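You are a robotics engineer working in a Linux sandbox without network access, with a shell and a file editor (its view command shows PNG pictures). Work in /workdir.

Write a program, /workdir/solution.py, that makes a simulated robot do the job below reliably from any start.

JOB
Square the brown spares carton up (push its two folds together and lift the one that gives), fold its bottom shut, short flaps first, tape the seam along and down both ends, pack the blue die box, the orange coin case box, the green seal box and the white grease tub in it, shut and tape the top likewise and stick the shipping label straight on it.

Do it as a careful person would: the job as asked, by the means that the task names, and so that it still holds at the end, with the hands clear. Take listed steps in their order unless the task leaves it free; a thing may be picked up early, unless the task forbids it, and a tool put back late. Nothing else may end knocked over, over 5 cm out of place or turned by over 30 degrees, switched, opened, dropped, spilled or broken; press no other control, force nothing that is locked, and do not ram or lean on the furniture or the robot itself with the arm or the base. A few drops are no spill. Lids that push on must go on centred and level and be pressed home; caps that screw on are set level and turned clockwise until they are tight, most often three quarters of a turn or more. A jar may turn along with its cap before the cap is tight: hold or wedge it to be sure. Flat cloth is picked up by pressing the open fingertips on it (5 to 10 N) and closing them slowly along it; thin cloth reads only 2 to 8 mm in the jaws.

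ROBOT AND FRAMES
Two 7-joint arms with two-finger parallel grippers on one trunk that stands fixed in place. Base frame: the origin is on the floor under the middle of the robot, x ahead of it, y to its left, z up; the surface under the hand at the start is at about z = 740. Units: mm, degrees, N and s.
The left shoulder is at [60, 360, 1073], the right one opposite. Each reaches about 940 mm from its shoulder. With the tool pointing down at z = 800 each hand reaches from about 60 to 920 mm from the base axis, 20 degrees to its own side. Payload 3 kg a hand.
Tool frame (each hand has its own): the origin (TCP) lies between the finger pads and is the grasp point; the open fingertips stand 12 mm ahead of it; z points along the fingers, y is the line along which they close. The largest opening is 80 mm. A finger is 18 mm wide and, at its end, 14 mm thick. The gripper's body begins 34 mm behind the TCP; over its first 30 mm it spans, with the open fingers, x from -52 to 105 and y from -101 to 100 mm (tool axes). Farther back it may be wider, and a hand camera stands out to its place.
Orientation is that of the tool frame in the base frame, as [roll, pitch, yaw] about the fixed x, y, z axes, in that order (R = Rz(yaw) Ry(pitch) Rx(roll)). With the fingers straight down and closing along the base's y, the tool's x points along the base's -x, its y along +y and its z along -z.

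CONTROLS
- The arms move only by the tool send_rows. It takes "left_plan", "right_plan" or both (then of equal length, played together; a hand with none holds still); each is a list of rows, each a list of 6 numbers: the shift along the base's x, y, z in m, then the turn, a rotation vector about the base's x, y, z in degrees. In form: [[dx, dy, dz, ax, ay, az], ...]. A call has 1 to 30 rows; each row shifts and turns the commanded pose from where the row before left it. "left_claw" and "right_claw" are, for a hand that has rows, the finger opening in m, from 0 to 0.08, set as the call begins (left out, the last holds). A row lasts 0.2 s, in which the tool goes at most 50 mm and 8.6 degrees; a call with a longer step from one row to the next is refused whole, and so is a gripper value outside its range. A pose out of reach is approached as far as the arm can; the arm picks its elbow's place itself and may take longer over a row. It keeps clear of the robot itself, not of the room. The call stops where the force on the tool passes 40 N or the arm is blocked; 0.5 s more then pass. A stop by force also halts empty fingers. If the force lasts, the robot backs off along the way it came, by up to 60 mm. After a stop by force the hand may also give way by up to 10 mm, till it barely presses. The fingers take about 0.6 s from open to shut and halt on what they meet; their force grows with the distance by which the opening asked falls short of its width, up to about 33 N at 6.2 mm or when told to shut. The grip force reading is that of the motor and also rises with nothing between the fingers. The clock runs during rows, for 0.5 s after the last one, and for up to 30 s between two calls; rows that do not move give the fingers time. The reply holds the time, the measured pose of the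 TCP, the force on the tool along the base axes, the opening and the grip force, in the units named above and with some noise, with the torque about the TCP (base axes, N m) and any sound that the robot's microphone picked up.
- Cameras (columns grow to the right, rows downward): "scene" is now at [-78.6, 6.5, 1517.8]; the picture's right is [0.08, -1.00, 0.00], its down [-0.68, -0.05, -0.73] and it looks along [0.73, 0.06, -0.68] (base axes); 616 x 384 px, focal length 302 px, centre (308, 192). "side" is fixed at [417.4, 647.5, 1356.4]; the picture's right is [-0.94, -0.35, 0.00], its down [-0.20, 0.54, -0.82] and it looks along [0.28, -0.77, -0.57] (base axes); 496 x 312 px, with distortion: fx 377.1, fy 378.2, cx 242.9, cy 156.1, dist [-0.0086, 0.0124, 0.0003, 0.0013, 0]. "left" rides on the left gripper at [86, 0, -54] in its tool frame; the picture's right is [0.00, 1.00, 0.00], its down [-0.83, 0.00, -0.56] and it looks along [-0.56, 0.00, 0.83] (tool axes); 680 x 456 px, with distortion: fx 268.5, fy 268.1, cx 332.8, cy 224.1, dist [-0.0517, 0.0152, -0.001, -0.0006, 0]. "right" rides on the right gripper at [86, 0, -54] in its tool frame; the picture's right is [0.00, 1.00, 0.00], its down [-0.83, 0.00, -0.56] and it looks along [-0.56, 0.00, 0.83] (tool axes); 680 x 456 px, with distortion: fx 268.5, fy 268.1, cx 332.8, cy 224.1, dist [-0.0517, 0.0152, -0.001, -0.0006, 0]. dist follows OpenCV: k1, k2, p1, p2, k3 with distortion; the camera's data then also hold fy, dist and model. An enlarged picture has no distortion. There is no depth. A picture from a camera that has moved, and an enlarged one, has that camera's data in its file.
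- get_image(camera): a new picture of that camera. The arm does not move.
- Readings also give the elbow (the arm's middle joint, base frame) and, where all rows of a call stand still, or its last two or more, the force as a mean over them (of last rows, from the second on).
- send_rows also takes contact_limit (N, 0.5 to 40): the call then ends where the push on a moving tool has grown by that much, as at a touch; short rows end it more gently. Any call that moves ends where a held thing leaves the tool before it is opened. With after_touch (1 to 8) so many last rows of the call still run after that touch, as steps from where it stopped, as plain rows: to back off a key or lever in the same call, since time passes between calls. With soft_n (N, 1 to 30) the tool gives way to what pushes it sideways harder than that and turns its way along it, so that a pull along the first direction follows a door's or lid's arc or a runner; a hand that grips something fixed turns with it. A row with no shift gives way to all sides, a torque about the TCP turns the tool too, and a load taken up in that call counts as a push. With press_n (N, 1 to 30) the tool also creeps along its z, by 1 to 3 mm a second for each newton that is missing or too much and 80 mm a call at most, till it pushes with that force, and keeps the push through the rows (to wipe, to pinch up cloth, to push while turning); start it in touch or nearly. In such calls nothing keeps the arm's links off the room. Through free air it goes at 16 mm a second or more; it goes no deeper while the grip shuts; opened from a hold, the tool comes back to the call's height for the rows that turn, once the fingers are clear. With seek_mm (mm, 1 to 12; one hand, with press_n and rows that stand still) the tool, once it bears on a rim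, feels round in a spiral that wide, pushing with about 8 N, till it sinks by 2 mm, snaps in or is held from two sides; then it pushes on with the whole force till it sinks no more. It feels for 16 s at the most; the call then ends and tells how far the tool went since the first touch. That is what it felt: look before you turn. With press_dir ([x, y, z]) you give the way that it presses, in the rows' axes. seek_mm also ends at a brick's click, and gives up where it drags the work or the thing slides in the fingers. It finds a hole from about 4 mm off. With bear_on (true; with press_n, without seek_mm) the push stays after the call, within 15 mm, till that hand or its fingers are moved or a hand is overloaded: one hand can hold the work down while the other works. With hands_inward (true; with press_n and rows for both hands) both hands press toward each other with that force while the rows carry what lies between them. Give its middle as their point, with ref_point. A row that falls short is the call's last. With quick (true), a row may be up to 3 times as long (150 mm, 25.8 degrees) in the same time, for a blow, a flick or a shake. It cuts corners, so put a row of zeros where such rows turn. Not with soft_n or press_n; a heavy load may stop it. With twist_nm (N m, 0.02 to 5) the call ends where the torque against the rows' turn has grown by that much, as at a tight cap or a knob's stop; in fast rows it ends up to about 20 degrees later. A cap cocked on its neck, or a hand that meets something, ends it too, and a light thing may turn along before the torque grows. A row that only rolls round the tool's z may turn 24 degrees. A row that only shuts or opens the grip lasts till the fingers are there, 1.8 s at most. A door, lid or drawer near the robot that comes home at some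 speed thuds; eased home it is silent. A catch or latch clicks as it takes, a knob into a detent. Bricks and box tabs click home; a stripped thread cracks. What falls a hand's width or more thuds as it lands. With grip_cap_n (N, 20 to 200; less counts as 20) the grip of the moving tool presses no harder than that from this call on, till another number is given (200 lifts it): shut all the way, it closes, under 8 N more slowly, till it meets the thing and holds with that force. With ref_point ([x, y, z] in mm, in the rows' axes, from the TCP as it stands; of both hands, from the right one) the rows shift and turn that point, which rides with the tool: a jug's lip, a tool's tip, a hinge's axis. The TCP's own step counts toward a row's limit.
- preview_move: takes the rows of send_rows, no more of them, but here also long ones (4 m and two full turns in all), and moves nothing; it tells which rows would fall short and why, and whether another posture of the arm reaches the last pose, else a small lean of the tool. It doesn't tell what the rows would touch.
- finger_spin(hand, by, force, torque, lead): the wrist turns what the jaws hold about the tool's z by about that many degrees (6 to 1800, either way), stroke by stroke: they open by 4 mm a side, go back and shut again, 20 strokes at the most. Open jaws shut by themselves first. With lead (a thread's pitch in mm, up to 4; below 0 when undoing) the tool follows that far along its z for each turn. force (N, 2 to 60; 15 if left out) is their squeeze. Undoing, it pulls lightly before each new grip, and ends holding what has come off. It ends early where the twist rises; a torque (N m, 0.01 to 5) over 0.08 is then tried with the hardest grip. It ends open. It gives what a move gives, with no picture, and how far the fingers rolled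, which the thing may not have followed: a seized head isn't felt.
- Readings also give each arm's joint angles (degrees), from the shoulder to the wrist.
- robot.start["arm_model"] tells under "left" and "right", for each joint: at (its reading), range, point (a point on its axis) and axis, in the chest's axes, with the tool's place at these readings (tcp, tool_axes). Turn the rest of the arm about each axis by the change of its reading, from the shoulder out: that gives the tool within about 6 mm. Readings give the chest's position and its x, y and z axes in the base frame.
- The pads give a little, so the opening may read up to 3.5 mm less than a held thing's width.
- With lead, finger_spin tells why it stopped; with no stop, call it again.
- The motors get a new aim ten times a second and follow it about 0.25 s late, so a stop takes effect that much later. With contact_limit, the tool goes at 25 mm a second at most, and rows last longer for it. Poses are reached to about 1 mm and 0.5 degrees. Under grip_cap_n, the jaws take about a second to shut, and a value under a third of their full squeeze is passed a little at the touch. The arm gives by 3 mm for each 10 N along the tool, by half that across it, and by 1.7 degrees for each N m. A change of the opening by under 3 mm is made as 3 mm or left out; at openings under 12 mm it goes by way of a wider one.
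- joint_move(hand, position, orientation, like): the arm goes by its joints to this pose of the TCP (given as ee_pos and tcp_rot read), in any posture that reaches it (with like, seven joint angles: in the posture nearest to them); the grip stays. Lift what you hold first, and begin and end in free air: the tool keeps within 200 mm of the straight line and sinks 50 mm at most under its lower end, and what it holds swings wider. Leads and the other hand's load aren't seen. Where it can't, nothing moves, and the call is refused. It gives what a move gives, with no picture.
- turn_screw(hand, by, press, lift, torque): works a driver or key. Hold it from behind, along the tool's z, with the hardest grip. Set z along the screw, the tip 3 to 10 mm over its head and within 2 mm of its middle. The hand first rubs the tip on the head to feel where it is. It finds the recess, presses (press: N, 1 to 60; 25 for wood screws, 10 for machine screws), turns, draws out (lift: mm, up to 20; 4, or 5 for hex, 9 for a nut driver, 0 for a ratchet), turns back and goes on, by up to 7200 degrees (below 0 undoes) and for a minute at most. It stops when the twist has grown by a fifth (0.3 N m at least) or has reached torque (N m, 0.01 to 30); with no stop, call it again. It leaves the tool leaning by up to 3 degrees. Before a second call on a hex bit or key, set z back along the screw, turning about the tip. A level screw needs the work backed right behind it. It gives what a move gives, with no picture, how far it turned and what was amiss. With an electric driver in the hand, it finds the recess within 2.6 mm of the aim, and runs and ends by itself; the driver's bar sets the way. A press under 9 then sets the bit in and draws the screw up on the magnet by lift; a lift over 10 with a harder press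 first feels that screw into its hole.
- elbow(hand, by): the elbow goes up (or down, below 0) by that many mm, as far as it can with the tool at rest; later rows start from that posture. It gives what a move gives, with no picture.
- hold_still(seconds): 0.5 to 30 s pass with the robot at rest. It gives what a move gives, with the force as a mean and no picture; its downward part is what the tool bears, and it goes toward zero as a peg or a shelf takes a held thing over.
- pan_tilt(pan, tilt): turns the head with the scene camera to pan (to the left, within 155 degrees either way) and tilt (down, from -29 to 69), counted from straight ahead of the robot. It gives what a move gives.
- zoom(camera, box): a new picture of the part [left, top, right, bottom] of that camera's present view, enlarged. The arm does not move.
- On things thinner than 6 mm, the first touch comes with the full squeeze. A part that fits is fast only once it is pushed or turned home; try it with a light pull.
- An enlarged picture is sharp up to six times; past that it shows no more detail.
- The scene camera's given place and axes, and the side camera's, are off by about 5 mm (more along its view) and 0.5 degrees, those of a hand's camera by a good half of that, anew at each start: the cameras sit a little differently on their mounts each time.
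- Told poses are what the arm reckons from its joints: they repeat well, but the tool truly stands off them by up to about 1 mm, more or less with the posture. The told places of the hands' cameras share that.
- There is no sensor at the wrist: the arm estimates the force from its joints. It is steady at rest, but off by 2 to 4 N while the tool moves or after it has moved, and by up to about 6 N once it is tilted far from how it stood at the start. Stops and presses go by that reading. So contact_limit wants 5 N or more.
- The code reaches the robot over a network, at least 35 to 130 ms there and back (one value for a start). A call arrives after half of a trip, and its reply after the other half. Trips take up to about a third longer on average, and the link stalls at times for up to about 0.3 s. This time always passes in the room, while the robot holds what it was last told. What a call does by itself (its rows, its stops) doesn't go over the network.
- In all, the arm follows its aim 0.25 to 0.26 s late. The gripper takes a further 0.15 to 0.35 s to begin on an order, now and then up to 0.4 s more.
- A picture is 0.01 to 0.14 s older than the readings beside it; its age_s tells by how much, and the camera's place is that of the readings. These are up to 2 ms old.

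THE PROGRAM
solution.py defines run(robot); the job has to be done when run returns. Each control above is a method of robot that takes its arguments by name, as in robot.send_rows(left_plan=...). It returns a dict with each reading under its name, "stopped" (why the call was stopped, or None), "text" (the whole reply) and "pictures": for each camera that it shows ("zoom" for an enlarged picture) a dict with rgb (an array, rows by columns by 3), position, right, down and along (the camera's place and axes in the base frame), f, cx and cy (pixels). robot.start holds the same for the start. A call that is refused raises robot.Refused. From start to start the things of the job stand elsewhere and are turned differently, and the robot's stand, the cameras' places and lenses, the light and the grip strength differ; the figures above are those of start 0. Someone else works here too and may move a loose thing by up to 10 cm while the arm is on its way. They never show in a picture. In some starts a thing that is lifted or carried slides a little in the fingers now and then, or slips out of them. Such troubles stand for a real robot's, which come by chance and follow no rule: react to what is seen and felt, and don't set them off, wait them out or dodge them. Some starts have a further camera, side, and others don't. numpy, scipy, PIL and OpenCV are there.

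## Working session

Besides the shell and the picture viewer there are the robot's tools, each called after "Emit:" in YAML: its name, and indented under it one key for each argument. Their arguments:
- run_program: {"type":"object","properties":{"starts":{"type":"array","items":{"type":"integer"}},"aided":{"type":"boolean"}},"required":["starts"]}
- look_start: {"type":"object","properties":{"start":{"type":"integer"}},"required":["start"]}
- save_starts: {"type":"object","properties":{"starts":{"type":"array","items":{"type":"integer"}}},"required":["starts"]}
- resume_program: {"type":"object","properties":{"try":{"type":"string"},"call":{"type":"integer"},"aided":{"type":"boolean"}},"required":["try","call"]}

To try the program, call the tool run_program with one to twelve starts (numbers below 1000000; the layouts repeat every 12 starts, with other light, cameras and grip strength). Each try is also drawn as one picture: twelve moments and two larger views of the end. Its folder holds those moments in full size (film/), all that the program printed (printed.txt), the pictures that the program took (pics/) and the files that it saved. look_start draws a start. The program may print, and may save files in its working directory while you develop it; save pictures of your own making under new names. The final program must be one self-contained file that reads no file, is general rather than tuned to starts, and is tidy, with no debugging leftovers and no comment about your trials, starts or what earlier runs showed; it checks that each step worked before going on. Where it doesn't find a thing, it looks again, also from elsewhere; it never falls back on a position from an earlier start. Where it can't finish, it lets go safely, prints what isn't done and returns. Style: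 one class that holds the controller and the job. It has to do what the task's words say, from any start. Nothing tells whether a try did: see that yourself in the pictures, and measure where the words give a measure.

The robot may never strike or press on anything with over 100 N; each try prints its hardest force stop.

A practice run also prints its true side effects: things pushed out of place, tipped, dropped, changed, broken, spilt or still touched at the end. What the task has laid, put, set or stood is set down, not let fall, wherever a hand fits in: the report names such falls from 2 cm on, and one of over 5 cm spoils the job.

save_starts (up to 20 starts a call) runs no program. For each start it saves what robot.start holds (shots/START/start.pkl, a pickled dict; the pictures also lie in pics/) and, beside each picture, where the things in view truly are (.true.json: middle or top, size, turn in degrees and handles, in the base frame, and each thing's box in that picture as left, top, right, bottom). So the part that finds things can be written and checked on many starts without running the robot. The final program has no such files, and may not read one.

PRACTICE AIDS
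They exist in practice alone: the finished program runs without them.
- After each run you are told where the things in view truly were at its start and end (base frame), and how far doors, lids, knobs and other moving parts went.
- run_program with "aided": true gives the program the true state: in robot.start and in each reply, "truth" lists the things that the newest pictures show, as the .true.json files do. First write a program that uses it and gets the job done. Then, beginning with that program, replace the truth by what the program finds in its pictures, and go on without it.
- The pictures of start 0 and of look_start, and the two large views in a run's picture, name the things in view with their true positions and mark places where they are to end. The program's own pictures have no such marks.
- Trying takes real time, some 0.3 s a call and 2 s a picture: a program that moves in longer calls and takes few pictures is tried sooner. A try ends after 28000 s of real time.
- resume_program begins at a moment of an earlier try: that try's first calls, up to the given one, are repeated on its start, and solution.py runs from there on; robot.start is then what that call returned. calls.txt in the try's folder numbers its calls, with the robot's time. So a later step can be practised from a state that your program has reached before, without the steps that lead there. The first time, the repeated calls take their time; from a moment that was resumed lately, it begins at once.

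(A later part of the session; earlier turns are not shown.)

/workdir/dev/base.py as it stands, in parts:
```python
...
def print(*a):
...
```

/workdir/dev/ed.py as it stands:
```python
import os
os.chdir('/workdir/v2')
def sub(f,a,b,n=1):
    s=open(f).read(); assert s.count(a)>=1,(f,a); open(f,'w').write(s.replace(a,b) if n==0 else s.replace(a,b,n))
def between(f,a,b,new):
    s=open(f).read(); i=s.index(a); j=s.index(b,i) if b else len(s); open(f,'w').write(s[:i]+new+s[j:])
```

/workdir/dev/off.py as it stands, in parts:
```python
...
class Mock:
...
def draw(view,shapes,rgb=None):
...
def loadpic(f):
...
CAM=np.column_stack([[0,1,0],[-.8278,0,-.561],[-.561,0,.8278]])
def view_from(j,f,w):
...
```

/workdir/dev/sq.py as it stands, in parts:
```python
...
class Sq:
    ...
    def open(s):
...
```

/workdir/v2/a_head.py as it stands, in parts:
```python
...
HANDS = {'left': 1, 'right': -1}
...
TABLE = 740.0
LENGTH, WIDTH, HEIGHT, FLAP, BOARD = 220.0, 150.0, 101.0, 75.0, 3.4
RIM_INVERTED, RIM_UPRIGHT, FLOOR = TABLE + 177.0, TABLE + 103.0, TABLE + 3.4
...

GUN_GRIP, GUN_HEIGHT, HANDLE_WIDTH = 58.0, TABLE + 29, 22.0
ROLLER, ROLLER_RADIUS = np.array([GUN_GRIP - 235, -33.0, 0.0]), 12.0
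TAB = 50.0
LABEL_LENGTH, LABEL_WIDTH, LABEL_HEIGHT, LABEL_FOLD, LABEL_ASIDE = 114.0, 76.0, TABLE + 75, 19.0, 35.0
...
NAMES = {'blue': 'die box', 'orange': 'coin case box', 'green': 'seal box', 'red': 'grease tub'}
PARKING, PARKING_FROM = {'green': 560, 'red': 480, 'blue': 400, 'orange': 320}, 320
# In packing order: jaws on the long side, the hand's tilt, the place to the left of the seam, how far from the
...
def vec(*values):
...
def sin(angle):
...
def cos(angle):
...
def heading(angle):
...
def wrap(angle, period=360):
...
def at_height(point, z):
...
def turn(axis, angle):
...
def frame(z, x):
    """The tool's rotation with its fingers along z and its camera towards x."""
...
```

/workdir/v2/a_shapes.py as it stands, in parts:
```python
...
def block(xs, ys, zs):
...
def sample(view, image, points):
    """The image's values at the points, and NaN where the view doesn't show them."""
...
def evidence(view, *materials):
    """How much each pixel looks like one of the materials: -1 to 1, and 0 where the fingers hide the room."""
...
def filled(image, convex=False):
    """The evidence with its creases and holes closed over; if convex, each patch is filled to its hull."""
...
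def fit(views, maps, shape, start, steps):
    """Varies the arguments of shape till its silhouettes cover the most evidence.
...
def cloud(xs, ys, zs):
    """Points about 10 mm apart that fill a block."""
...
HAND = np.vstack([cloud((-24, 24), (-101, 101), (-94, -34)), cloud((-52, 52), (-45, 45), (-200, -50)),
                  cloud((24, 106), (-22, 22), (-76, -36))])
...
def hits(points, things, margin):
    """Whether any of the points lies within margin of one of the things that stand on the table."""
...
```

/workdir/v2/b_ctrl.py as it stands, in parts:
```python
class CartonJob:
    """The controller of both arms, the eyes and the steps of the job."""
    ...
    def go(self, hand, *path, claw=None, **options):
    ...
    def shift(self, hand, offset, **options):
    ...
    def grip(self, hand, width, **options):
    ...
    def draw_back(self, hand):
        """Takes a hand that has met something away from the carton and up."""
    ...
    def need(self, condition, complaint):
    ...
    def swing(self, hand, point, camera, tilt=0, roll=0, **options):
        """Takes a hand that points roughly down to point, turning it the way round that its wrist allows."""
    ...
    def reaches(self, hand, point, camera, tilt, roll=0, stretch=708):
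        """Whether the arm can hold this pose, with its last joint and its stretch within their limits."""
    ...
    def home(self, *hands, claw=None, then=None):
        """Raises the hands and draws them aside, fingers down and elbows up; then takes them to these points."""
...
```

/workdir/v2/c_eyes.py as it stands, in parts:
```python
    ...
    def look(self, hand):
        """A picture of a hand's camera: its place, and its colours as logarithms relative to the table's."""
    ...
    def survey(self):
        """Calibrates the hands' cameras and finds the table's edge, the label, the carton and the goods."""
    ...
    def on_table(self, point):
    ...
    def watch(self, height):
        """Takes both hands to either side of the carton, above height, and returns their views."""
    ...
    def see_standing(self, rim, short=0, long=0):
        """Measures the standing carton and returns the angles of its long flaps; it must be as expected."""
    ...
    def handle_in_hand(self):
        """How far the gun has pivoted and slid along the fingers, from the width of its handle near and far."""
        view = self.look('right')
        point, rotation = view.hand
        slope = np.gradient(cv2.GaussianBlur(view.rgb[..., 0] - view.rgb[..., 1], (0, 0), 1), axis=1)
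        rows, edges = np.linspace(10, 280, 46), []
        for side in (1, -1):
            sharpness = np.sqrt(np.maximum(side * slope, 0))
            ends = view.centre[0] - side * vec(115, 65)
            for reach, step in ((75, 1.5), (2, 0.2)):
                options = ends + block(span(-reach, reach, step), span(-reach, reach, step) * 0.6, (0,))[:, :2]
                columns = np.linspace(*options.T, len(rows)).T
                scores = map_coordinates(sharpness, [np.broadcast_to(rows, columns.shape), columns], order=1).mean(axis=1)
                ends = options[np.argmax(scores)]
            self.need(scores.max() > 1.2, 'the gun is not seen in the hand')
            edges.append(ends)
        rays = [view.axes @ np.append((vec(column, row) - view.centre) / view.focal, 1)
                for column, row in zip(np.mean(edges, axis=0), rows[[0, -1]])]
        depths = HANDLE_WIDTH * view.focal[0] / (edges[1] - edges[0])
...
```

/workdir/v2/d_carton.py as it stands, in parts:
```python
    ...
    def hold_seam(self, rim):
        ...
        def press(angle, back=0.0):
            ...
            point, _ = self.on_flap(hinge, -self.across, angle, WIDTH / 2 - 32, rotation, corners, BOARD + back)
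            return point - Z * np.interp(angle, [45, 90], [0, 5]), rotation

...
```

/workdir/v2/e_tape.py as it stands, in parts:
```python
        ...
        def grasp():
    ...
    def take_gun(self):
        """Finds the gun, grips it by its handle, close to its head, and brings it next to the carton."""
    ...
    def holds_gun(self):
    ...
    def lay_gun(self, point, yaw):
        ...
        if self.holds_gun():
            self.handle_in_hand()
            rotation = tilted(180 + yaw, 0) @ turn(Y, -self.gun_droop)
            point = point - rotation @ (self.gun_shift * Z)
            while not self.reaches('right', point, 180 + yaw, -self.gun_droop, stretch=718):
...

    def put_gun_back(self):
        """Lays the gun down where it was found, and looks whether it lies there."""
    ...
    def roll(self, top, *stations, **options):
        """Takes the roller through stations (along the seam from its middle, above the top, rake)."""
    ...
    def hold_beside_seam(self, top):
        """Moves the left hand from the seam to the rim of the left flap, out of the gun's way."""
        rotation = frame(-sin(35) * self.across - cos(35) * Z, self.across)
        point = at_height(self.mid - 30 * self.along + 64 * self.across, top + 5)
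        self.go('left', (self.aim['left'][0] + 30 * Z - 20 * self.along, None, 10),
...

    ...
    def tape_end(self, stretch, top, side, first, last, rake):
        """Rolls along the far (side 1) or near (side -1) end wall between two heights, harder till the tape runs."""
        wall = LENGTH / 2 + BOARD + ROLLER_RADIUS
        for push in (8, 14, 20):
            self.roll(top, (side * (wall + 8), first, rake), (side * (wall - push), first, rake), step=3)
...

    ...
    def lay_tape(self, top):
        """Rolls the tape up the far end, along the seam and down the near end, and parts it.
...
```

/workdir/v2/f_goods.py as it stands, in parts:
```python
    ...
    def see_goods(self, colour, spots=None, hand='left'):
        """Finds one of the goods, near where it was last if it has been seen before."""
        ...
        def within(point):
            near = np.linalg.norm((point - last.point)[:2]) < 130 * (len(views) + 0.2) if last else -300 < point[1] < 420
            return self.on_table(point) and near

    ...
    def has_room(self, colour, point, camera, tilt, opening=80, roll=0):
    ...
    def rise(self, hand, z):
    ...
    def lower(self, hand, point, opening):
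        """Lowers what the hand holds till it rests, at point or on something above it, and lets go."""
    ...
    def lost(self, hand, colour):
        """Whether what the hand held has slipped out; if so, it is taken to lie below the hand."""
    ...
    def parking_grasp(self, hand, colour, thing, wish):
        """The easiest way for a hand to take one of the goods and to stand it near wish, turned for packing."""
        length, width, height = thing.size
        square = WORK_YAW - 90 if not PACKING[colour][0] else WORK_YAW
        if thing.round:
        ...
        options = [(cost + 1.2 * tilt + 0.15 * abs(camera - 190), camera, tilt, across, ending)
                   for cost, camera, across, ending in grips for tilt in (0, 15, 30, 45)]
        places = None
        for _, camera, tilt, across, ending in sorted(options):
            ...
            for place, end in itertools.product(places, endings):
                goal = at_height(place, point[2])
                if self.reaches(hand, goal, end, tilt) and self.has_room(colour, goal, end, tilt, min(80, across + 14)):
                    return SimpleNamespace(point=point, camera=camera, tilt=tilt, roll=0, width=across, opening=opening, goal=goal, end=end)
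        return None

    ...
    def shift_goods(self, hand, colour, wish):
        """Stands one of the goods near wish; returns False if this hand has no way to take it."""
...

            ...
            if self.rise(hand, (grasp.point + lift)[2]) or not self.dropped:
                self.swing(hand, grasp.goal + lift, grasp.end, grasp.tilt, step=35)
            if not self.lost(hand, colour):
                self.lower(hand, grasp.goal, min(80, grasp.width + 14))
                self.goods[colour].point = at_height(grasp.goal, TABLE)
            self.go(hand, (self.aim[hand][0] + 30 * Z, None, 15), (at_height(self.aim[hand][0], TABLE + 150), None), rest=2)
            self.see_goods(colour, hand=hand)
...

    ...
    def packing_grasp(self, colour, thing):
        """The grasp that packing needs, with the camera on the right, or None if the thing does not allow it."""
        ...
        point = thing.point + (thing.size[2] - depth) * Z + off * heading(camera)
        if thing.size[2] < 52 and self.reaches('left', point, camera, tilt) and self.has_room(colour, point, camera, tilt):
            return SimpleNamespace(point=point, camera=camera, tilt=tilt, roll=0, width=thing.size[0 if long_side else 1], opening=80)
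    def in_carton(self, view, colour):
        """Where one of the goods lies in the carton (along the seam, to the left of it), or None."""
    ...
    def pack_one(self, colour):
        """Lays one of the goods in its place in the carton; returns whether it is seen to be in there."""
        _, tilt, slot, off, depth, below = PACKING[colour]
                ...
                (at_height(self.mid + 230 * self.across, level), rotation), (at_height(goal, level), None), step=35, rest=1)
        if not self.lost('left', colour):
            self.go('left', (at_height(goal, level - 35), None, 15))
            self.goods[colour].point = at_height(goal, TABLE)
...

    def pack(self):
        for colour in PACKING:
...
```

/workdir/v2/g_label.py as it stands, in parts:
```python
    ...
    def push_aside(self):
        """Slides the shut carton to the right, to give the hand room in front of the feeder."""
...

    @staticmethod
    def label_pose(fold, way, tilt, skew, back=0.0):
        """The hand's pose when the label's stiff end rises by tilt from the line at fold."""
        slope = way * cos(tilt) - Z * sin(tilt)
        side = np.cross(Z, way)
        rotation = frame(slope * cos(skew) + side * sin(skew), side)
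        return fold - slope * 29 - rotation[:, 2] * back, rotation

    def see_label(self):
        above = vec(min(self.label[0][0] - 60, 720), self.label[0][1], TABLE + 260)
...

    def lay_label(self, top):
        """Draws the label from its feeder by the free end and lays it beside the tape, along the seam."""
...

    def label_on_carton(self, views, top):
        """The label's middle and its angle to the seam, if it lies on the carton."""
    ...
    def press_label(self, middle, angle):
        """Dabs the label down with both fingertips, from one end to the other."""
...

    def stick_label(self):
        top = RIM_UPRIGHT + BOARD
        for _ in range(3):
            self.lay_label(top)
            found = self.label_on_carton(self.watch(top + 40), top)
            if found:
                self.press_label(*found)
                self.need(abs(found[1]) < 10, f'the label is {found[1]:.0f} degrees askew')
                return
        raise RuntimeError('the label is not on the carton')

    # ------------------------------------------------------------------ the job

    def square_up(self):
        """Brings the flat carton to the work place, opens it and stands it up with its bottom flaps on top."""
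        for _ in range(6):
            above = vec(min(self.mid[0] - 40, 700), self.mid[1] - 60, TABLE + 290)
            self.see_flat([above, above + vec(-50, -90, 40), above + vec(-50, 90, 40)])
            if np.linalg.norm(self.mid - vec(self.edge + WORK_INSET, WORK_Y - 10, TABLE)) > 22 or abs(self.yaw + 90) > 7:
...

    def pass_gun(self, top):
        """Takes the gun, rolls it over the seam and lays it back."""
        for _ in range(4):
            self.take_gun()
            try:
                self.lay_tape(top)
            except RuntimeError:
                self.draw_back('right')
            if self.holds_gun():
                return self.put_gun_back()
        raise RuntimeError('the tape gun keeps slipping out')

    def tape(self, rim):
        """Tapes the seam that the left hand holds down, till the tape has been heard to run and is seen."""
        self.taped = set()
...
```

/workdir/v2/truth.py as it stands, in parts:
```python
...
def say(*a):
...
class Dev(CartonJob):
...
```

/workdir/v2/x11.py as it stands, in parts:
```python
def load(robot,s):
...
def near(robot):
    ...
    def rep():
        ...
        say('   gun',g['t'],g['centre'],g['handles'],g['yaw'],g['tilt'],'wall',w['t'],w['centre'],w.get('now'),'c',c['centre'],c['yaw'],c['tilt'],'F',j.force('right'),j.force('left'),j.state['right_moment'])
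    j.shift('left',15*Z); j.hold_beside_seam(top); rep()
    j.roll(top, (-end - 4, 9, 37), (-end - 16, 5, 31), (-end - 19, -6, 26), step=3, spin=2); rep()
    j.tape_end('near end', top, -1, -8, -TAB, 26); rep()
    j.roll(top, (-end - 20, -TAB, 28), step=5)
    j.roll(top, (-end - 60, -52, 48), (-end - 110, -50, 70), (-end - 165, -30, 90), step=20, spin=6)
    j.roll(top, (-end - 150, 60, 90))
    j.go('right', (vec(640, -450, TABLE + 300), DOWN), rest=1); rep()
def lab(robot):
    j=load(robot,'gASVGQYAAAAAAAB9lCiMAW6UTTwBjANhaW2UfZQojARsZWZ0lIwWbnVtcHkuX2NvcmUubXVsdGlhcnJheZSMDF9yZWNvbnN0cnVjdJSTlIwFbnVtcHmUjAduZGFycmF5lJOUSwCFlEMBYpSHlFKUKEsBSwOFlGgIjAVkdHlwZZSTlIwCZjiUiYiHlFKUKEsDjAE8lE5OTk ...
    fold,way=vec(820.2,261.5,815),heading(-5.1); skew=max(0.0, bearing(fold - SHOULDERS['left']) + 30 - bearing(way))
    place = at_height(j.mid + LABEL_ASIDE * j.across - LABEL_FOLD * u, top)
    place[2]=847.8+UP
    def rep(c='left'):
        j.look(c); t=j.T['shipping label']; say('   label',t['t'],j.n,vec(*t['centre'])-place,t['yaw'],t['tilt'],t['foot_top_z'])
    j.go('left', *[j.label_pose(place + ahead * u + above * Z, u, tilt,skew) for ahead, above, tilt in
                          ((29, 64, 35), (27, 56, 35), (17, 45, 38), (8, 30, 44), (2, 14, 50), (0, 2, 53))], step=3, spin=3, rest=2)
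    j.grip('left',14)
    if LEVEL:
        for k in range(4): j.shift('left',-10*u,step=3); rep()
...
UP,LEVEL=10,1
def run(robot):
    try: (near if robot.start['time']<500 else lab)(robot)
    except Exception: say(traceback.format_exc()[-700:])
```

```bash
cd /workdir; python3 - <<'E'
exec(open('/workdir/dev/ed.py').read())
# hold
sub('e_tape.py','64 * self.across, top + 5)','64 * self.across, top + 5.5)')
sub('d_carton.py',"return point - Z * np.interp(angle, [45, 90], [0, 5]), rotation","return point - Z * np.interp(angle, [45, 90], [0, 6.5]), rotation")
sub('e_tape.py',"for push in (8, 14, 20):","for push in (9, 14, 19):")
# gun
sub('c_eyes.py',"""            ends = view.centre[0] - side * vec(115, 65)
            for reach, step in ((75, 1.5), (2, 0.2)):""","""            ends = view.centre[0] - side * vec(135, 75)
            for reach, step in ((95, 1.5), (2, 0.2)):""")
sub('c_eyes.py',"""            self.need(scores.max() > 1.2, 'the gun is not seen in the hand')
""","""            if scores.max() < 1.2:
                self.gun_droop = GUN_ON_CAMERA
                return
""")
sub('c_eyes.py','''        """How far the gun has pivoted and slid along the fingers, from the width of its handle near and far."""''',
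'''        """How far the gun has pivoted and slid along the fingers, from the width of its handle near and far.

        A handle that shows no edges has come up against the camera.
        """''')
sub('a_head.py',"GUN_GRIP, GUN_HEIGHT, HANDLE_WIDTH = 58.0, TABLE + 29, 22.0","GUN_GRIP, GUN_HEIGHT, GUN_ON_CAMERA, HANDLE_WIDTH = 58.0, TABLE + 29, 18.0, 22.0")
sub('e_tape.py',"""        self.handle_in_hand()
        self.roll(top, (end + 26""","""        self.handle_in_hand()
        self.need(self.gun_droop < 12, 'the tape gun hangs askew')
        self.roll(top, (end + 26""")
between('g_label.py','    def pass_gun(','    def tape(','''    def pass_gun(self, top):
        """Takes the gun, rolls it over the seam and lays it back; after a mishap, it begins again."""
        for _ in range(5):
            self.take_gun()
            try:
                self.lay_tape(top)
                return self.put_gun_back()
            except RuntimeError:
                self.draw_back('right')
            if self.holds_gun():
                self.put_gun_back()
        raise RuntimeError('the tape gun does not get over the seam')

''')
# goods
sub('f_goods.py',"""            near = np.linalg.norm((point - last.point)[:2]) < 130 * (len(views) + 0.2) if last else -300 < point[1] < 420
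            return self.on_table(point) and near""","""            near = np.linalg.norm((point - last.point)[:2]) < 130 * (len(views) + 0.2) if last else point[1] < 420
            return self.on_table(point) and near and point[1] > -300""")
between('f_goods.py',"        if not self.lost('left', colour):\n            self.go('left', (at_height(goal, level - 35)","    def pack(self)","""        laid = not self.lost('left', colour)
        if laid:
            self.go('left', (at_height(goal, level - 35), None, 15))
            self.lower('left', goal, min(80, grasp.width + 14))
            self.go('left', (at_height(self.aim['left'][0], level - 40), None, 12))
        self.go('left', (at_height(self.aim['left'][0], level + 40), None))
        self.go('left', (at_height(self.mid + 25 * self.across, level + 40), rotation), claw=80, rest=2)
        place = self.in_carton(self.look('left'), colour)
        self.shift('left', 330 * self.across)
        if place is None and not (laid and colour == 'red'):
            self.see_goods(colour)
            return False
        self.packed_height[colour] = height if place and np.hypot(place[0], place[1] - slot) < 35 else 0
        del self.goods[colour]
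        return True

""")
sub('f_goods.py','''        """Lays one of the goods in its place in the carton; returns whether it is seen to be in there."""''',
'''        """Lays one of the goods in its place in the carton; returns whether it is in there.

        The tub shows no colour when it lies upside down, so it counts once it has been let go inside.
        """''')
# label
between('g_label.py','    @staticmethod\n    def label_pose','    def see_label','''    @staticmethod
    def label_pose(fold, way, tilt, skew, held=None):
        """The hand's pose when the label's stiff end rises by tilt from the line at fold, which lies at held in the hand."""
        slope = way * cos(tilt) - Z * sin(tilt)
        side = np.cross(Z, way)
        rotation = frame(slope * cos(skew) + side * sin(skew), side)
        return fold - (slope * 29 if held is None else rotation @ held), rotation

''')
between('g_label.py','    def lay_label','    def label_on_carton','''    def draw_label(self, top):
        """Draws the label from its feeder by the free end, and returns how it lies in the hand."""
        fold, way, skew = self.see_label()
        point, rotation = self.label_pose(fold - 100 * way, way, 32, skew)
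        carton = SimpleNamespace(point=self.mid, yaw=self.yaw, size=(LENGTH + 8, WIDTH + 8, top - TABLE))
        if any(hits(HAND @ rotation.T + point + ahead * way, [carton], 22) for ahead in (0, 50, 100)):
            self.home('right')
            self.push_aside()
            self.see_standing(RIM_UPRIGHT, 90, 90)
            fold, way, skew = self.see_label()
        self.home('right')

        def pose(back, above):
            return self.label_pose(fold - back * way + above * Z, way, 32, skew)

        self.go('left', pose(40, 90), pose(35, 0), (*pose(0, 0), 6), claw=60)
        self.grip('left', 0, grip_cap_n=200)
        self.go('left', pose(15, 5), pose(70, 25), (*pose(100, top + 110 - fold[2]), 25), step=6)
        return skew, None

    def lay_label(self, top, skew, held):
        """Lays the label beside the tape, along the seam, far end first, and draws the fingers off it."""
        u = self.along
        place = at_height(self.mid + LABEL_ASIDE * self.across - LABEL_FOLD * u, top)
        path = [self.label_pose(place + ahead * u + above * Z, u, tilt, skew, held) for ahead, above, tilt in
                ((29, 100, 35), (29, 64, 35), (27, 56, 35), (17, 45, 38), (8, 30, 44), (2, 14, 50), (0, 3, 53))]
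        self.go('left', path[0], step=25, rest=3)
        self.go('left', *path[1:], step=3, spin=3, rest=4)
        self.grip('left', 14)
        self.go('left', (path[-1][0] - 40 * u, None), (path[-1][0] - 70 * u + 50 * Z, None, 12), step=3)

    @staticmethod
    def label_on_finger(view):
        """How the label lies in the open hand if it has stuck to the lower finger, else None."""
        point, rotation = view.hand
        sheet = block((-LABEL_WIDTH / 2, LABEL_WIDTH / 2), (-40,), (-LABEL_LENGTH / 2, LABEL_LENGTH / 2))
        (x, z, skew), grade = fit([view], [filled(evidence(view, 'white'), True) * view.open],
                                  lambda x, z, skew: [(sheet @ turn(Y, skew) + (x, 0, z)) @ rotation.T + point], (0, 48, 10), (8, 8, 10))
        return (skew, vec(x, 0, z - LABEL_FOLD * cos(skew)) + LABEL_FOLD * sin(skew) * X) if grade > 0.7 and abs(z - 48) < 20 else None

''')
between('g_label.py','    def stick_label','    # ------------------------------------------------------------------ the job','''    def stick_label(self):
        top, hold = RIM_UPRIGHT + BOARD, None
        for _ in range(4):
            self.lay_label(top, *(hold or self.draw_label(top)))
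            views = self.watch(top + 70)
            hold = self.label_on_finger(views[0])
            if hold:
                self.go('left', (None, None), claw=0, rest=5)
                self.home('right')
                continue
            found = self.label_on_carton(views, top)
            if found:
                self.press_label(*found)
                self.need(abs(found[1]) < 10, f'the label is {found[1]:.0f} degrees askew')
                return
        raise RuntimeError('the label is not on the carton')

''')
E
cat > /tmp/t.py <<'E'
exec(open('/workdir/dev/off.py').read())
j=CartonJob(Mock(0))
for s in (12,13,14,15,17,18,19,20,22):
    d=f'/workdir/runs/056_start{s}'; st=pickle.load(open(d+'/cp10.pkl','rb')); j.mount,j.table_tone=st['mount'],st['table_tone']
    fs=sorted(glob.glob(d+'/pics/*_left.png'))
    for f in (fs[-4:] if s==12 else fs[-1:]):
        v=view_from(j,f,80); print(s,f[-12:],j.label_on_finger(v))
# gun pictures
import re
for s in range(12,24):
    d=f'/workdir/runs/056_start{s}'; st=pickle.load(open(d+'/cp5.pkl','rb')); j.mount,j.table_tone=st['mount'],st['table_tone']; o=[]
    for f in sorted(glob.glob(d+'/pics/*_right.png')):
        c=loadpic(f); R=np.column_stack([c['right'],c['down'],c['along']])@CAM.T; p=c['position']-R@vec(86,0,-54)
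        if np.linalg.norm(p-(640,-450,1040))<6 or (p[2]>1080 and abs(R[2,2])<.4):
            v=view_from(j,f,22); j.look=lambda h:v; j.handle_in_hand(); del j.look; o.append('%.1f/%.1f'%(j.gun_droop,j.gun_shift[2]))
    print(s,*o)
E
python3 /tmp/t.py; grep -h -B1 -A1 "held thing left" runs/05[3-6]*/log.txt | grep -v "^--" | cut -c1-75 | paste - - - | cut -c1-200
```

```text
12 380_left.png None
12 383_left.png None
12 385_left.png None
12 387_left.png None
13 413_left.png None
14 404_left.png None
15 420_left.png None
17 392_left.png None
18 417_left.png None
19 390_left.png None
20 398_left.png None
22 436_left.png None
12 0.1/0.7 0.0/0.6 0.2/0.2 0.3/0.2
13 7.3/0.5 7.4/0.7 7.1/-1.4 6.7/-1.6
14 0.9/2.0 0.8/1.9 0.1/0.9 0.6/1.3
15 -0.0/-0.5 0.2/-0.4 0.1/-0.9 0.2/-0.9
16 -0.5/0.1 0.3/1.1 0.4/1.2 0.5/1.7 0.1/0.3 0.4/1.1
17 -0.4/0.1 -0.3/0.4 0.1/0.0 -0.0/-0.2
18 -0.2/1.8 -0.5/1.7 -0.1/0.1 0.1/0.6
19 0.5/1.9 0.2/1.8 -0.1/0.2 0.2/0.6
20 0.8/1.8 0.6/1.7 0.5/1.0 0.4/1.0
21 0.0/0.7 -0.3/0.6
22 2.6/1.1 2.7/1.3 0.1/-0.8 -0.1/-1.0
23 18.0/-1.0 18.0/-1.0
#55 78s pick l[816 162 760] w45 	   !! 56 ['stopped in row 3 (left hand): the held thing left the tool; the 	#56 80s rise l[816 162 818] w20 
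#368 810s lay_gun r[ 837 -535  824] F[ 0  1 -5] w22 	   !! 369 ['stopped in row 3 (right hand): the held thing left the tool; th	#369 812s lower r[ 840 -536  800] w0 
#33 38s rise l[718 219 816] w50 	   !! 34 ['stopped in row 6 (left hand): the held thing left the tool; the 	#34 39s swing l[632 319 818] w40 
#145 284s swing r[ 699 -479  809] F[-1 -1 -6] w22 	   !! 146 ['stopped in row 4 (right hand): the held thing left the tool; th	#146 286s lay_tape r[ 700 -461  927] w0 
  in hand 0.7 [-4.8  0.   3.3] true 0.9 [-6.8  0.4  2.4]	   !! 302 ['stopped in row 6 (right hand): the held thing left the tool; th	#302 652s lay_gun r[ 776 -541  827] w0 
#19 18s rise l[739 240 788] w50 	   !! 20 ['stopped in row 6 (left hand): the held thing left the tool; the 	#20 20s swing l[630 320 788] w40 
#18 18s pick l[592 239 758] w44 	   !! 19 ['stopped in row 3 (left hand): the held thing left the tool; the 	#19 20s rise l[592 238 788] w27 
#68 109s rise r[796 -43 857] w47 	   !! 69 ['stopped in row 4 (right hand): the held thing left the tool; the	#69 111s swing r[700  37 856] w0 
#149 312s rise r[ 770 -546  799] F[ 1  1 -4] w22 	   !! 150 ['stopped in row 5 (right hand): the held thing left the tool; th	#150 314s swing r[ 700 -479  809] w0 
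#275 582s pick l[637 477 758] w45 	   !! 276 ['stopped in row 15 (left hand): the held thing left the tool; th	#276 586s pack_one l[700 147 936] w0 thud
#293 615s pick l[754 326 758] w47 	   !! 294 ['stopped in row 8 (left hand): the held thing left the tool; the	#294 617s pack_one l[733 236 877] w18 
#56 86s rise l[817 160 818] w45 	   !! 57 ['stopped in row 17 (left hand): the held thing left the tool; the	#57 90s swing l[632 562 818] w1 
```

```bash
cd /workdir; cat > /tmp/t.py <<'E'
exec(open('/workdir/dev/off.py').read())
j=CartonJob(Mock(0)); ims=[]
d=f'/workdir/runs/056_start12'; st=pickle.load(open(d+'/cp10.pkl','rb')); j.mount,j.table_tone=st['mount'],st['table_tone']
for f in sorted(glob.glob(d+'/pics/*_left.png'))[-4:][::3]:
    v=view=view_from(j,f,80); point,rotation=v.hand
    sh=block((-LABEL_WIDTH / 2, LABEL_WIDTH / 2), (-40,), (-LABEL_LENGTH / 2, LABEL_LENGTH / 2))
    shape=lambda x, z, skew: [(sh @ turn(Y, skew) + (x, 0, z)) @ rotation.T + point]
    m=filled(evidence(view, 'white'), True) * view.open
    val,g=fit([v],[m],shape,(0,48,10),(8,8,10)); print(val,g)
    ims+=[draw(v,[shape(*val),shape(0,48,0)]),np.dstack([(m*127+128).astype(np.uint8)]*3)]
sheet(ims,2,0.8)
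E
rm -f /tmp/m.png; python3 /tmp/t.py
```

```text
[-2.2 37.  14.5] 0.5002202
[ 0.1 43.6  6.6] 0.4427683
```

View /tmp/m.png

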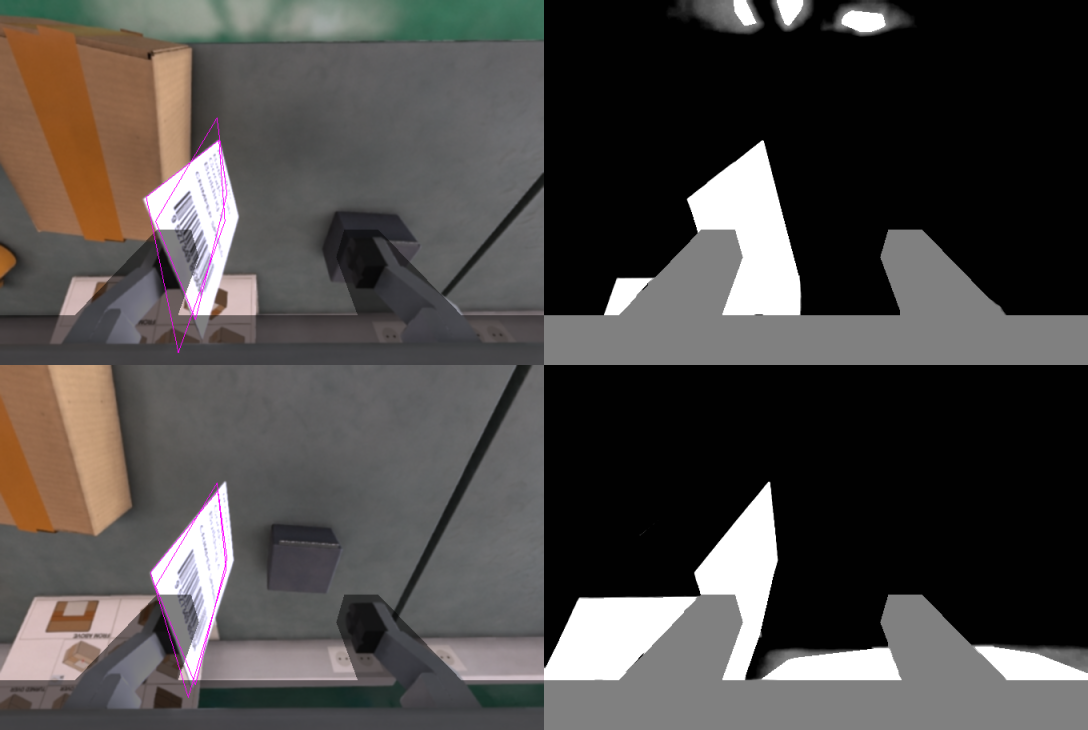

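```bash
cd /workdir; python3 - <<'E'
exec(open('/workdir/dev/ed.py').read())
sub('g_label.py','''    def label_pose(fold, way, tilt, skew, held=None):
        """The hand's pose when the label's stiff end rises by tilt from the line at fold, which lies at held in the hand."""''','''    def label_pose(fold, way, tilt, skew):
        """The hand's pose when the label's stiff end rises by tilt from the line at fold, and lies askew in the hand."""''')
sub('g_label.py',"return fold - (slope * 29 if held is None else rotation @ held), rotation","return fold - slope * 29, rotation")
sub('g_label.py',"and returns how it lies in the hand.","and returns its skew in the hand.")
sub('g_label.py',"        return skew, None\n","        return skew\n")
sub('g_label.py',"def lay_label(self, top, skew, held):","def lay_label(self, top, skew):")
sub('g_label.py',"u, tilt, skew, held) for","u, tilt, skew) for")
between('g_label.py','    @staticmethod\n    def label_on_finger','    def label_on_carton','''    def regrip_label(self, view):
        """If the label has stuck to a finger of the open hand, lets it hang straight and shuts the hand on it."""
        point, rotation = view.hand
        shown = sample(view, filled(evidence(view, 'white')), cloud((-15, 25), (-38, -38), (45, 80)) @ rotation.T + point)
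        if np.mean(shown > 0) < 0.5:
            return False
        self.home('right')
        self.go('left', (self.aim['left'][0] + 60 * Z, None), rest=50)
        self.grip('left', 0)
        return True

''')
between('g_label.py','    def stick_label','    # ------------------------------------------------------------------ the job','''    def stick_label(self):
        top, in_hand = RIM_UPRIGHT + BOARD, False
        for _ in range(4):
            self.lay_label(top, 0 if in_hand else self.draw_label(top))
            views = self.watch(top + 40)
            found = self.label_on_carton(views, top)
            if found:
                self.press_label(*found)
                self.need(abs(found[1]) < 10, f'the label is {found[1]:.0f} degrees askew')
                return
            in_hand = self.regrip_label(views[0])
        raise RuntimeError('the label is not on the carton')

''')
s=open('/workdir/v2/x11.py').read()
a=s.index("    j.shift('left',15*Z)"); b=s.index("def lab")
s=s[:a]+'''    j.shift('left',15*Z); j.hold_beside_seam(top)
    j.roll(top, (-end - 4, 9, 37), (-end - 16, 5, 31), (-end - 19, -6, 26), step=3, spin=2)
    j.tape_end('near end', top, -1, -8, -TAB, 26)
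    for st in [(-end - 20, -TAB, 28),(-end - 30, -50, 33),(-end - 40, -51, 38),(-end - 50, -51, 43),(-end - 60, -52, 48), (-end - 75, -52, 55),(-end - 90, -51, 62),(-end - 110, -50, 70), (-end - 135, -40, 80),(-end - 165, -30, 90)]:
        say(st); j.roll(top,st,step=20,spin=6)
'''+s[b:]
a=s.index("    fold,way=vec(820"); b=s.index("def run")
s=s[:a]+'''    def rep(c='left'):
        j.look(c); t=j.T['shipping label']; p,R=j.pose('left'); say('   label',t['t'],j.n,R.T@(vec(*t['centre'])-p),t['yaw'],t['tilt'],t['foot_top_z'])
    rep(); say(j.regrip_label(j.look('left'))); rep()
    j.lay_label(top,0); rep()
    f=j.label_on_carton(j.watch(top + 40), top); j.press_label(*f); j.home(*HANDS)
'''+s[b:]
open('/workdir/v2/x11.py','w').write(s)
E
v2/mk x11.py
```

```text
(no output)
```

Emit:
resume_program:
  try: "056_start16"
  call: 166
  aided: true

```text
start 16: the program ran to its end; ended at 397 s after 16 calls; force stops 0; side effects: sp carton back bottom is still touched; sp gun is still touched; picture: runs/066_start16/film.png
truly, at the start (base frame, mm): brown spares carton middle [740.0, -195.0, 742.0], turned -90.0 degrees; blue die box middle [602.0, -34.0, 760.0], turned -86.0 degrees; brown spares carton inside top [695.0, -195.0, 818.0], turned -90.0 degrees; orange coin case box middle [739.0, 206.0, 757.0], turned -27.0 degrees; green seal box middle [602.0, 131.0, 752.0], turned 76.0 degrees; white grease tub middle [848.0, -49.0, 759.0], turned -10.0 degrees; shipping label middle [845.0, 90.0, 815.0], turned -90.0 degrees; brown spares carton back bottom flap middle [651.0, -345.0, 751.0], turned to 0.0 degrees (shut 90.0, open 0.0); brown spares carton right bottom flap middle [655.0, -380.0, 744.0], turned to -0.0 degrees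 (shut 90.0, open 0.0); brown spares carton front bottom flap middle [651.0, -195.0, 742.0], turned to 0.0 degrees (shut 90.0, open 0.0); brown spares carton back wall middle [740.0, -345.0, 751.0], turned to 178.0 degrees (shut 90.0, open 0.0); brown spares carton left bottom flap middle [655.0, -160.0, 748.0], turned to 0.0 degrees (shut 90.0, open 0.0); brown spares carton left wall middle [740.0, -160.0, 748.0], turned to 2.0 degrees (shut 90.0, open 0.0); brown spares carton back top flap middle [829.0, -345.0, 751.0], turned to 0.0 degrees (shut 90.0, open 0.0); brown spares carton front top flap middle [829.0, -195.0, 742.0], turned to 0.0 degrees (shut 90.0, open 0.0); brown spares carton left top flap middle [825.0, -160.0, 748.0], turned to 0.0 degrees (shut 90.0, open 0.0)
truly, at the end (base frame, mm): brown spares carton middle [635.0, -185.0, 866.0], turned -14.0 degrees; blue die box middle [614.0, 399.0, 760.0], turned -14.0 degrees; brown spares carton inside top [654.0, -110.0, 911.0], turned -14.0 degrees; orange coin case box middle [634.0, 320.0, 757.0], turned -104.0 degrees; green seal box middle [634.0, 562.0, 752.0], turned 76.0 degrees; white grease tub middle [635.0, 479.0, 759.0], turned -117.0 degrees; shipping label middle [845.0, 90.0, 815.0], turned -90.0 degrees; brown spares carton back bottom flap middle [670.0, -75.0, 917.0], turned to 90.2 degrees (shut 90.0, open 0.0); red tape gun middle [432.0, -54.0, 1030.0], turned 170.0 degrees; brown spares carton back wall middle [679.0, -38.0, 866.0], turned to 92.6 degrees (shut 90.0, open 0.0); brown spares carton left bottom flap middle [585.0, -94.0, 913.0], turned to 89.9 degrees (shut 90.0, open 0.0); brown spares carton front bottom flap middle [644.0, -148.0, 917.0], turned to 90.2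 degrees (shut 90.0, open 0.0); brown spares carton left wall middle [549.0, -83.0, 866.0], turned to 87.4 degrees (shut 90.0, open 0.0); brown spares carton back top flap middle [679.0, -38.0, 778.0], turned to 0.4 degrees (shut 90.0, open 0.0); brown spares carton right wall middle [765.0, -139.0, 866.0], turned to 87.4 degrees (shut 90.0, open 0.0); brown spares carton left top flap middle [549.0, -83.0, 781.0], turned to 0.0 degrees (shut 90.0, open 0.0)
truly, parts that move: brown spares carton back bottom flap turns from 90 (shut) to 0 (open) degrees: 0 at the start, 0 to 90.2 on the way, 90.2 at the end; brown spares carton right bottom flap turns from 90 (shut) to 0 (open) degrees: -0 at the start, -0 to -0 on the way, -0 at the end; brown spares carton front bottom flap turns from 90 (shut) to 0 (open) degrees: 0 at the start, 0 to 90.3 on the way, 90.2 at the end; brown spares carton back wall turns from 90 (shut) to 0 (open) degrees: 178 at the start, 92.6 to 178 on the way, 92.6 at the end; brown spares carton left bottom flap turns from 90 (shut) to 0 (open) degrees: 0 at the start, 0 to 90 on the way, 89.9 at the end; brown spares carton left wall turns from 90 (shut) to 0 (open) degrees: 2 at the start, 2 to 87.4 on the way, 87.4 at the end; brown spares carton back top flap turns from 90 (shut) to 0 (open) degrees: 0 at the start, 0 to 0.5 on the way, 0.4 at the end; brown spares carton front top flap turns from 90 (shut) to 0 (open) degrees: 0 at the start, 0 to 0 on the way, 0 at the end
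```

Emit:
resume_program:
  try: "056_start12"
  call: 331
  aided: true

```text
start 12: the program ran to its end; ended at 814 s after 21 calls; force stops 0; side effects: none; picture: runs/067_start12/film.png
truly, at the start (base frame, mm): brown spares carton middle [731.0, -161.0, 742.0], turned -105.0 degrees; blue die box middle [618.0, 131.0, 760.0], turned -73.0 degrees; brown spares carton inside top [688.0, -149.0, 818.0], turned -105.0 degrees; orange coin case box middle [624.0, 32.0, 757.0], turned -41.0 degrees; green seal box middle [724.0, 100.0, 752.0], turned -23.0 degrees; white grease tub middle [645.0, 223.0, 759.0], turned 169.0 degrees; shipping label middle [839.0, 260.0, 815.0], turned -95.0 degrees; brown spares carton back bottom flap middle [607.0, -283.0, 751.0], turned to 0.0 degrees (shut 90.0, open 0.0); brown spares carton right bottom flap middle [602.0, -318.0, 744.0], turned to -0.0 degrees (shut 90.0, open 0.0); brown spares carton front bottom flap middle [645.0, -138.0, 742.0], turned to 0.0 degrees (shut 90.0, open 0.0); brown spares carton left bottom flap middle [658.0, -105.0, 748.0], turned to 0.0 degrees (shut 90.0, open 0.0); brown spares carton back wall middle [693.0, -306.0, 751.0], turned to 178.0 degrees (shut 90.0, open 0.0); brown spares carton left wall middle [740.0, -127.0, 748.0], turned to 2.0 degrees (shut 90.0, open 0.0); brown spares carton back top flap middle [779.0, -328.0, 751.0], turned to 0.0 degrees (shut 90.0, open 0.0)
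truly, at the end (base frame, mm): brown spares carton middle [637.0, -184.0, 792.0], turned 168.0 degrees; shipping label middle [661.0, -72.0, 845.0], turned -101.0 degrees; brown spares carton back top flap middle [655.0, -70.0, 843.0], turned to 90.0 degrees (shut 90.0, open 0.0); brown spares carton front top flap middle [645.0, -146.0, 843.0], turned to 90.2 degrees (shut 90.0, open 0.0); brown spares carton right top flap middle [578.0, -91.0, 839.0], turned to 89.9 degrees (shut 90.0, open 0.0); brown spares carton back wall middle [663.0, -32.0, 793.0], turned to 92.5 degrees (shut 90.0, open 0.0)
truly, parts that move: brown spares carton back bottom flap turns from 90 (shut) to 0 (open) degrees: 0 at the start, 0 to 90 on the way, 89.9 at the end; brown spares carton right bottom flap turns from 90 (shut) to 0 (open) degrees: -0 at the start, -0 to 89.7 on the way, 89.7 at the end; brown spares carton front bottom flap turns from 90 (shut) to 0 (open) degrees: 0 at the start, 0 to 90 on the way, 90 at the end; brown spares carton left bottom flap turns from 90 (shut) to 0 (open) degrees: 0 at the start, 0 to 0 on the way, 0 at the end; brown spares carton back wall turns from 90 (shut) to 0 (open) degrees: 178 at the start, 92.5 to 178 on the way, 92.5 at the end; brown spares carton left wall turns from 90 (shut) to 0 (open) degrees: 2 at the start, 2 to 87.5 on the way, 87.5 at the end; brown spares carton back top flap turns from 90 (shut) to 0 (open) degrees: 0 at the start, 0 to 90.2 on the way, 90 at the end; brown spares carton front top flap turns from 90 (shut) to 0 (open) degrees: 90.2 at the start, 90.2 to 90.2 on the way, 90.2 at the end
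```

```bash
cd /workdir; cat runs/066_start16/log.txt | cut -c1-120; cat runs/067_start12/log.txt | cut -c1-200
```

```text
#142 367s near l[640 -45 944] w60 
#143 369s hold_beside_ l[595  91 976] w60 
#144 372s hold_beside_ l[642 -45 933] e[1.  0.4 6.9] F[-1  4 16] w80 
#145 379s roll r[ 381  -40 1023] w22 
#146 381s roll r[ 396  -44 1021] w22 rip
#147 384s roll r[398 -44 979] w23 rip
  listen near end 1 True
   q right [-34  -4  60 161 130  79 -44]
(-133.4, -50.0, 28)
#148 385s roll r[384 -41 984] w23 
(-143.4, -50, 33)
#149 386s roll r[384 -41 997] w23 
(-153.4, -51, 38)
#150 388s roll r[ 386  -41 1007] w23 
(-163.4, -51, 43)
#151 389s roll r[ 389  -42 1017] w23 
(-173.4, -52, 48)
#152 390s roll r[ 391  -43 1025] w23 
(-188.4, -52, 55)
#153 391s roll r[ 396  -44 1036] w23 
(-203.4, -51, 62)
#154 393s roll r[ 402  -46 1044] w23 snap
(-223.4, -50, 70)
#155 394s roll r[ 406  -47 1052] w22 
(-248.4, -40, 80)
#156 396s roll r[ 414  -49 1064] w22 
(-278.4, -30, 90)
#157 397s roll r[ 415  -50 1071] w22 
   label 317 317 [ -8.2 -38.8  47. ] 3.0 89 [861.0, 989.0]
#319 760s home r[ 520 -490 1080] w80 
#321 771s regrip_label l[ 632   77 1033] w80 
#322 773s regrip_label l[ 632   77 1033] w0 
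True
   label 323 323 [ 3.4 -0.6 49.6] 0.0 90 [926.0, 1041.0]
#324 778s lay_label l[646 -72 962] w0 
#326 786s lay_label l[624 -68 872] w0 
#327 788s lay_label l[624 -68 872] w14 
#328 792s lay_label l[555 -55 921] w14 
   label 329 329 [  3.4  40.4 125.7] -101.0 0 [845.0, 845.0]
#330 796s home l[ 520  269 1080] w80 r[ 520 -490 1080] w80 
#331 799s home l[632  77 972] w80 r[ 632 -293  972] w80 
  label on: u 1 v 36 angle -0.2 (array([-0.6, -1. ,  1.4]), np.float64(0.07029056748660878), 0, [845.0, 845.0])
#334 801s press_label l[ 670  273 1033] w80 
#336 811s press_label r[616 -65 926] w36 
#337 814s home l[ 520  270 1080] w80 r[ 519 -491 1080] w36 
```

```bash
cd /workdir; python3 - <<'E'
exec(open('/workdir/dev/ed.py').read())
sub('f_goods.py','''        """The easiest way for a hand to take one of the goods and to stand it near wish, turned for packing."""
        length, width, height = thing.size
''','''        """The easiest way for a hand to take one of the goods and to put it near wish, lying and turned for packing."""
        length, width, height = thing.size
        tip_over = 60 * (height > LYING)
''')
sub('f_goods.py',"for tilt in (0, 15, 30, 45)]\n        places = None","for tilt in (0, 15, 30, 45) if tilt - tip_over > -35]\n        places = None")
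sub('f_goods.py',"""                goal = at_height(place, point[2])
                if self.reaches(hand, goal, end, tilt) and self.has_room(colour, goal, end, tilt, min(80, across + 14)):
                    return SimpleNamespace(point=point, camera=camera, tilt=tilt, roll=0, width=across, opening=opening, goal=goal, end=end)""",
"""                goal, lean = at_height(place, point[2] - tip_over / 4), tilt - tip_over
                if self.reaches(hand, goal, end, lean) and self.has_room(colour, goal, end, lean, min(80, across + 14)):
                    return SimpleNamespace(point=point, camera=camera, tilt=tilt, roll=0, width=across, opening=opening,
                                           goal=goal, end=end, lean=lean)""")
sub('f_goods.py',"self.swing(hand, grasp.goal + lift, grasp.end, grasp.tilt, step=35)","self.swing(hand, at_height(grasp.goal, grasp.point[2]) + lift, grasp.end, grasp.lean, step=35)")
sub('f_goods.py',"if thing.size[2] < 52 and","if thing.size[2] < LYING and")
sub('f_goods.py',"""                self.goods[colour].point = at_height(grasp.goal, TABLE)
            self.go""","""                self.goods[colour].point = at_height(grasp.goal, TABLE)
            self.go""")
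sub('a_head.py',"PARKING, PARKING_FROM =","LYING = 52.0\nPARKING, PARKING_FROM =")
open('/workdir/v2/x12.py','w').write('''
def run(robot):
    j=Dev(robot); j.loud=False
    try:
        j.survey()
        for c,y in (('green',480),('blue',380)):
            j.shift_goods('left',c,vec(j.edge+85,y,TABLE)); g=j.goods[c]
            cam=180+wrap(g.yaw-180,180) if c=='blue' else 270+wrap(g.yaw-270,180)
            p=g.point+(g.size[2]-10)*Z-18*heading(cam)
            j.swing('left',p+90*Z,cam,45,claw=80); j.go('left',(p,None,15)); j.grip('left',0); j.rise('left',TABLE+110)
            j.swing('left',j.aim['left'][0],cam,-45); say('on end?'); j.lower('left',at_height(p,TABLE+g.size[0]/2+18),80); j.rise('left',TABLE+150)
            g.flat=False; j.swing('left',j.aim['left'][0],180); j.see_goods(c)
            j.loud=True
            for _ in range(3):
                if j.packing_grasp(c,j.goods[c]): break
                say(j.shift_goods('left',c,vec(j.edge+85,y,TABLE)))
            j.loud=False
    except Exception: say(traceback.format_exc()[-700:])
''')
E
v2/mk x12.py
```

```text
(no output)
```

Emit:
run_program:
  starts: [0]
  aided: true

```text
start 0: the program ran to its end; ended at 159 s after 100 calls; force stops 0; side effects: none; picture: runs/068_start0/film.png
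truly, at the start (base frame, mm): brown spares carton middle [731.0, -161.0, 742.0], turned -105.0 degrees; blue die box middle [618.0, 131.0, 760.0], turned -73.0 degrees; brown spares carton inside top [688.0, -149.0, 818.0], turned -105.0 degrees; orange coin case box middle [624.0, 32.0, 757.0], turned -41.0 degrees; green seal box middle [724.0, 100.0, 752.0], turned -23.0 degrees; white grease tub middle [645.0, 223.0, 759.0], turned 169.0 degrees; shipping label middle [839.0, 260.0, 815.0], turned -95.0 degrees; brown spares carton back bottom flap middle [607.0, -283.0, 751.0], turned to 0.0 degrees (shut 90.0, open 0.0); brown spares carton back wall middle [693.0, -306.0, 751.0], turned to 178.0 degrees (shut 90.0, open 0.0); brown spares carton right bottom flap middle [602.0, -318.0, 744.0], turned to -0.0 degrees (shut 90.0, open 0.0); brown spares carton front bottom flap middle [645.0, -138.0, 742.0], turned to 0.0 degrees (shut 90.0, open 0.0); brown spares carton left bottom flap middle [658.0, -105.0, 748.0], turned to 0.0 degrees (shut 90.0, open 0.0); brown spares carton left wall middle [740.0, -127.0, 748.0], turned to 2.0 degrees (shut 90.0, open 0.0); brown spares carton back top flap middle [779.0, -328.0, 751.0], turned to 0.0 degrees (shut 90.0, open 0.0); brown spares carton front top flap middle [817.0, -183.0, 742.0], turned to 0.0 degrees (shut 90.0, open 0.0); brown spares carton left top flap middle [822.0, -148.0, 748.0], turned to 0.0 degrees (shut 90.0, open 0.0)
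truly, at the end (base frame, mm): brown spares carton middle [731.0, -161.0, 742.0], turned -105.0 degrees; blue die box middle [634.0, 380.0, 765.0], turned 166.0 degrees; brown spares carton inside top [688.0, -149.0, 818.0], turned -105.0 degrees; orange coin case box middle [625.0, 32.0, 757.0], turned -41.0 degrees; green seal box middle [638.0, 491.0, 762.0], turned 76.0 degrees; white grease tub middle [645.0, 223.0, 759.0], turned 169.0 degrees; shipping label middle [839.0, 260.0, 815.0], turned -95.0 degrees; brown spares carton back wall middle [693.0, -306.0, 751.0], turned to 178.0 degrees (shut 90.0, open 0.0); brown spares carton back bottom flap middle [607.0, -283.0, 751.0], turned to 0.0 degrees (shut 90.0, open 0.0); brown spares carton back top flap middle [779.0, -328.0, 751.0], turned to 0.0 degrees (shut 90.0, open 0.0); label feeder middle [865.0, 257.0, 777.0], turned -95.0 degrees; red tape gun middle [876.0, -517.0, 769.0], turned 4.0 degrees; brown spares carton front bottom flap middle [645.0, -138.0, 742.0], turned to 0.0 degrees (shut 90.0, open 0.0); brown spares carton front top flap middle [817.0, -183.0, 742.0], turned to 0.0 degrees (shut 90.0, open 0.0); brown spares carton left wall middle [740.0, -127.0, 748.0], turned to 2.0 degrees (shut 90.0, open 0.0); brown spares carton left bottom flap middle [658.0, -105.0, 748.0], turned to 0.0 degrees (shut 90.0, open 0.0)
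truly, parts that move: brown spares carton back bottom flap turns from 90 (shut) to 0 (open) degrees: 0 at the start, 0 to 0 on the way, 0 at the end; brown spares carton back wall turns from 90 (shut) to 0 (open) degrees: 178 at the start, 178 to 178 on the way, 178 at the end; brown spares carton right bottom flap turns from 90 (shut) to 0 (open) degrees: -0 at the start, -0 to -0 on the way, -0 at the end; brown spares carton front bottom flap turns from 90 (shut) to 0 (open) degrees: 0 at the start, 0 to 0 on the way, 0 at the end; brown spares carton left bottom flap turns from 90 (shut) to 0 (open) degrees: 0 at the start, 0 to 0 on the way, 0 at the end; brown spares carton left wall turns from 90 (shut) to 0 (open) degrees: 2 at the start, 2 to 2 on the way, 2 at the end; brown spares carton back top flap turns from 90 (shut) to 0 (open) degrees: 0 at the start, 0 to 0 on the way, 0 at the end; brown spares carton front top flap turns from 90 (shut) to 0 (open) degrees: 0 at the start, 0 to 0 on the way, 0 at the end
```

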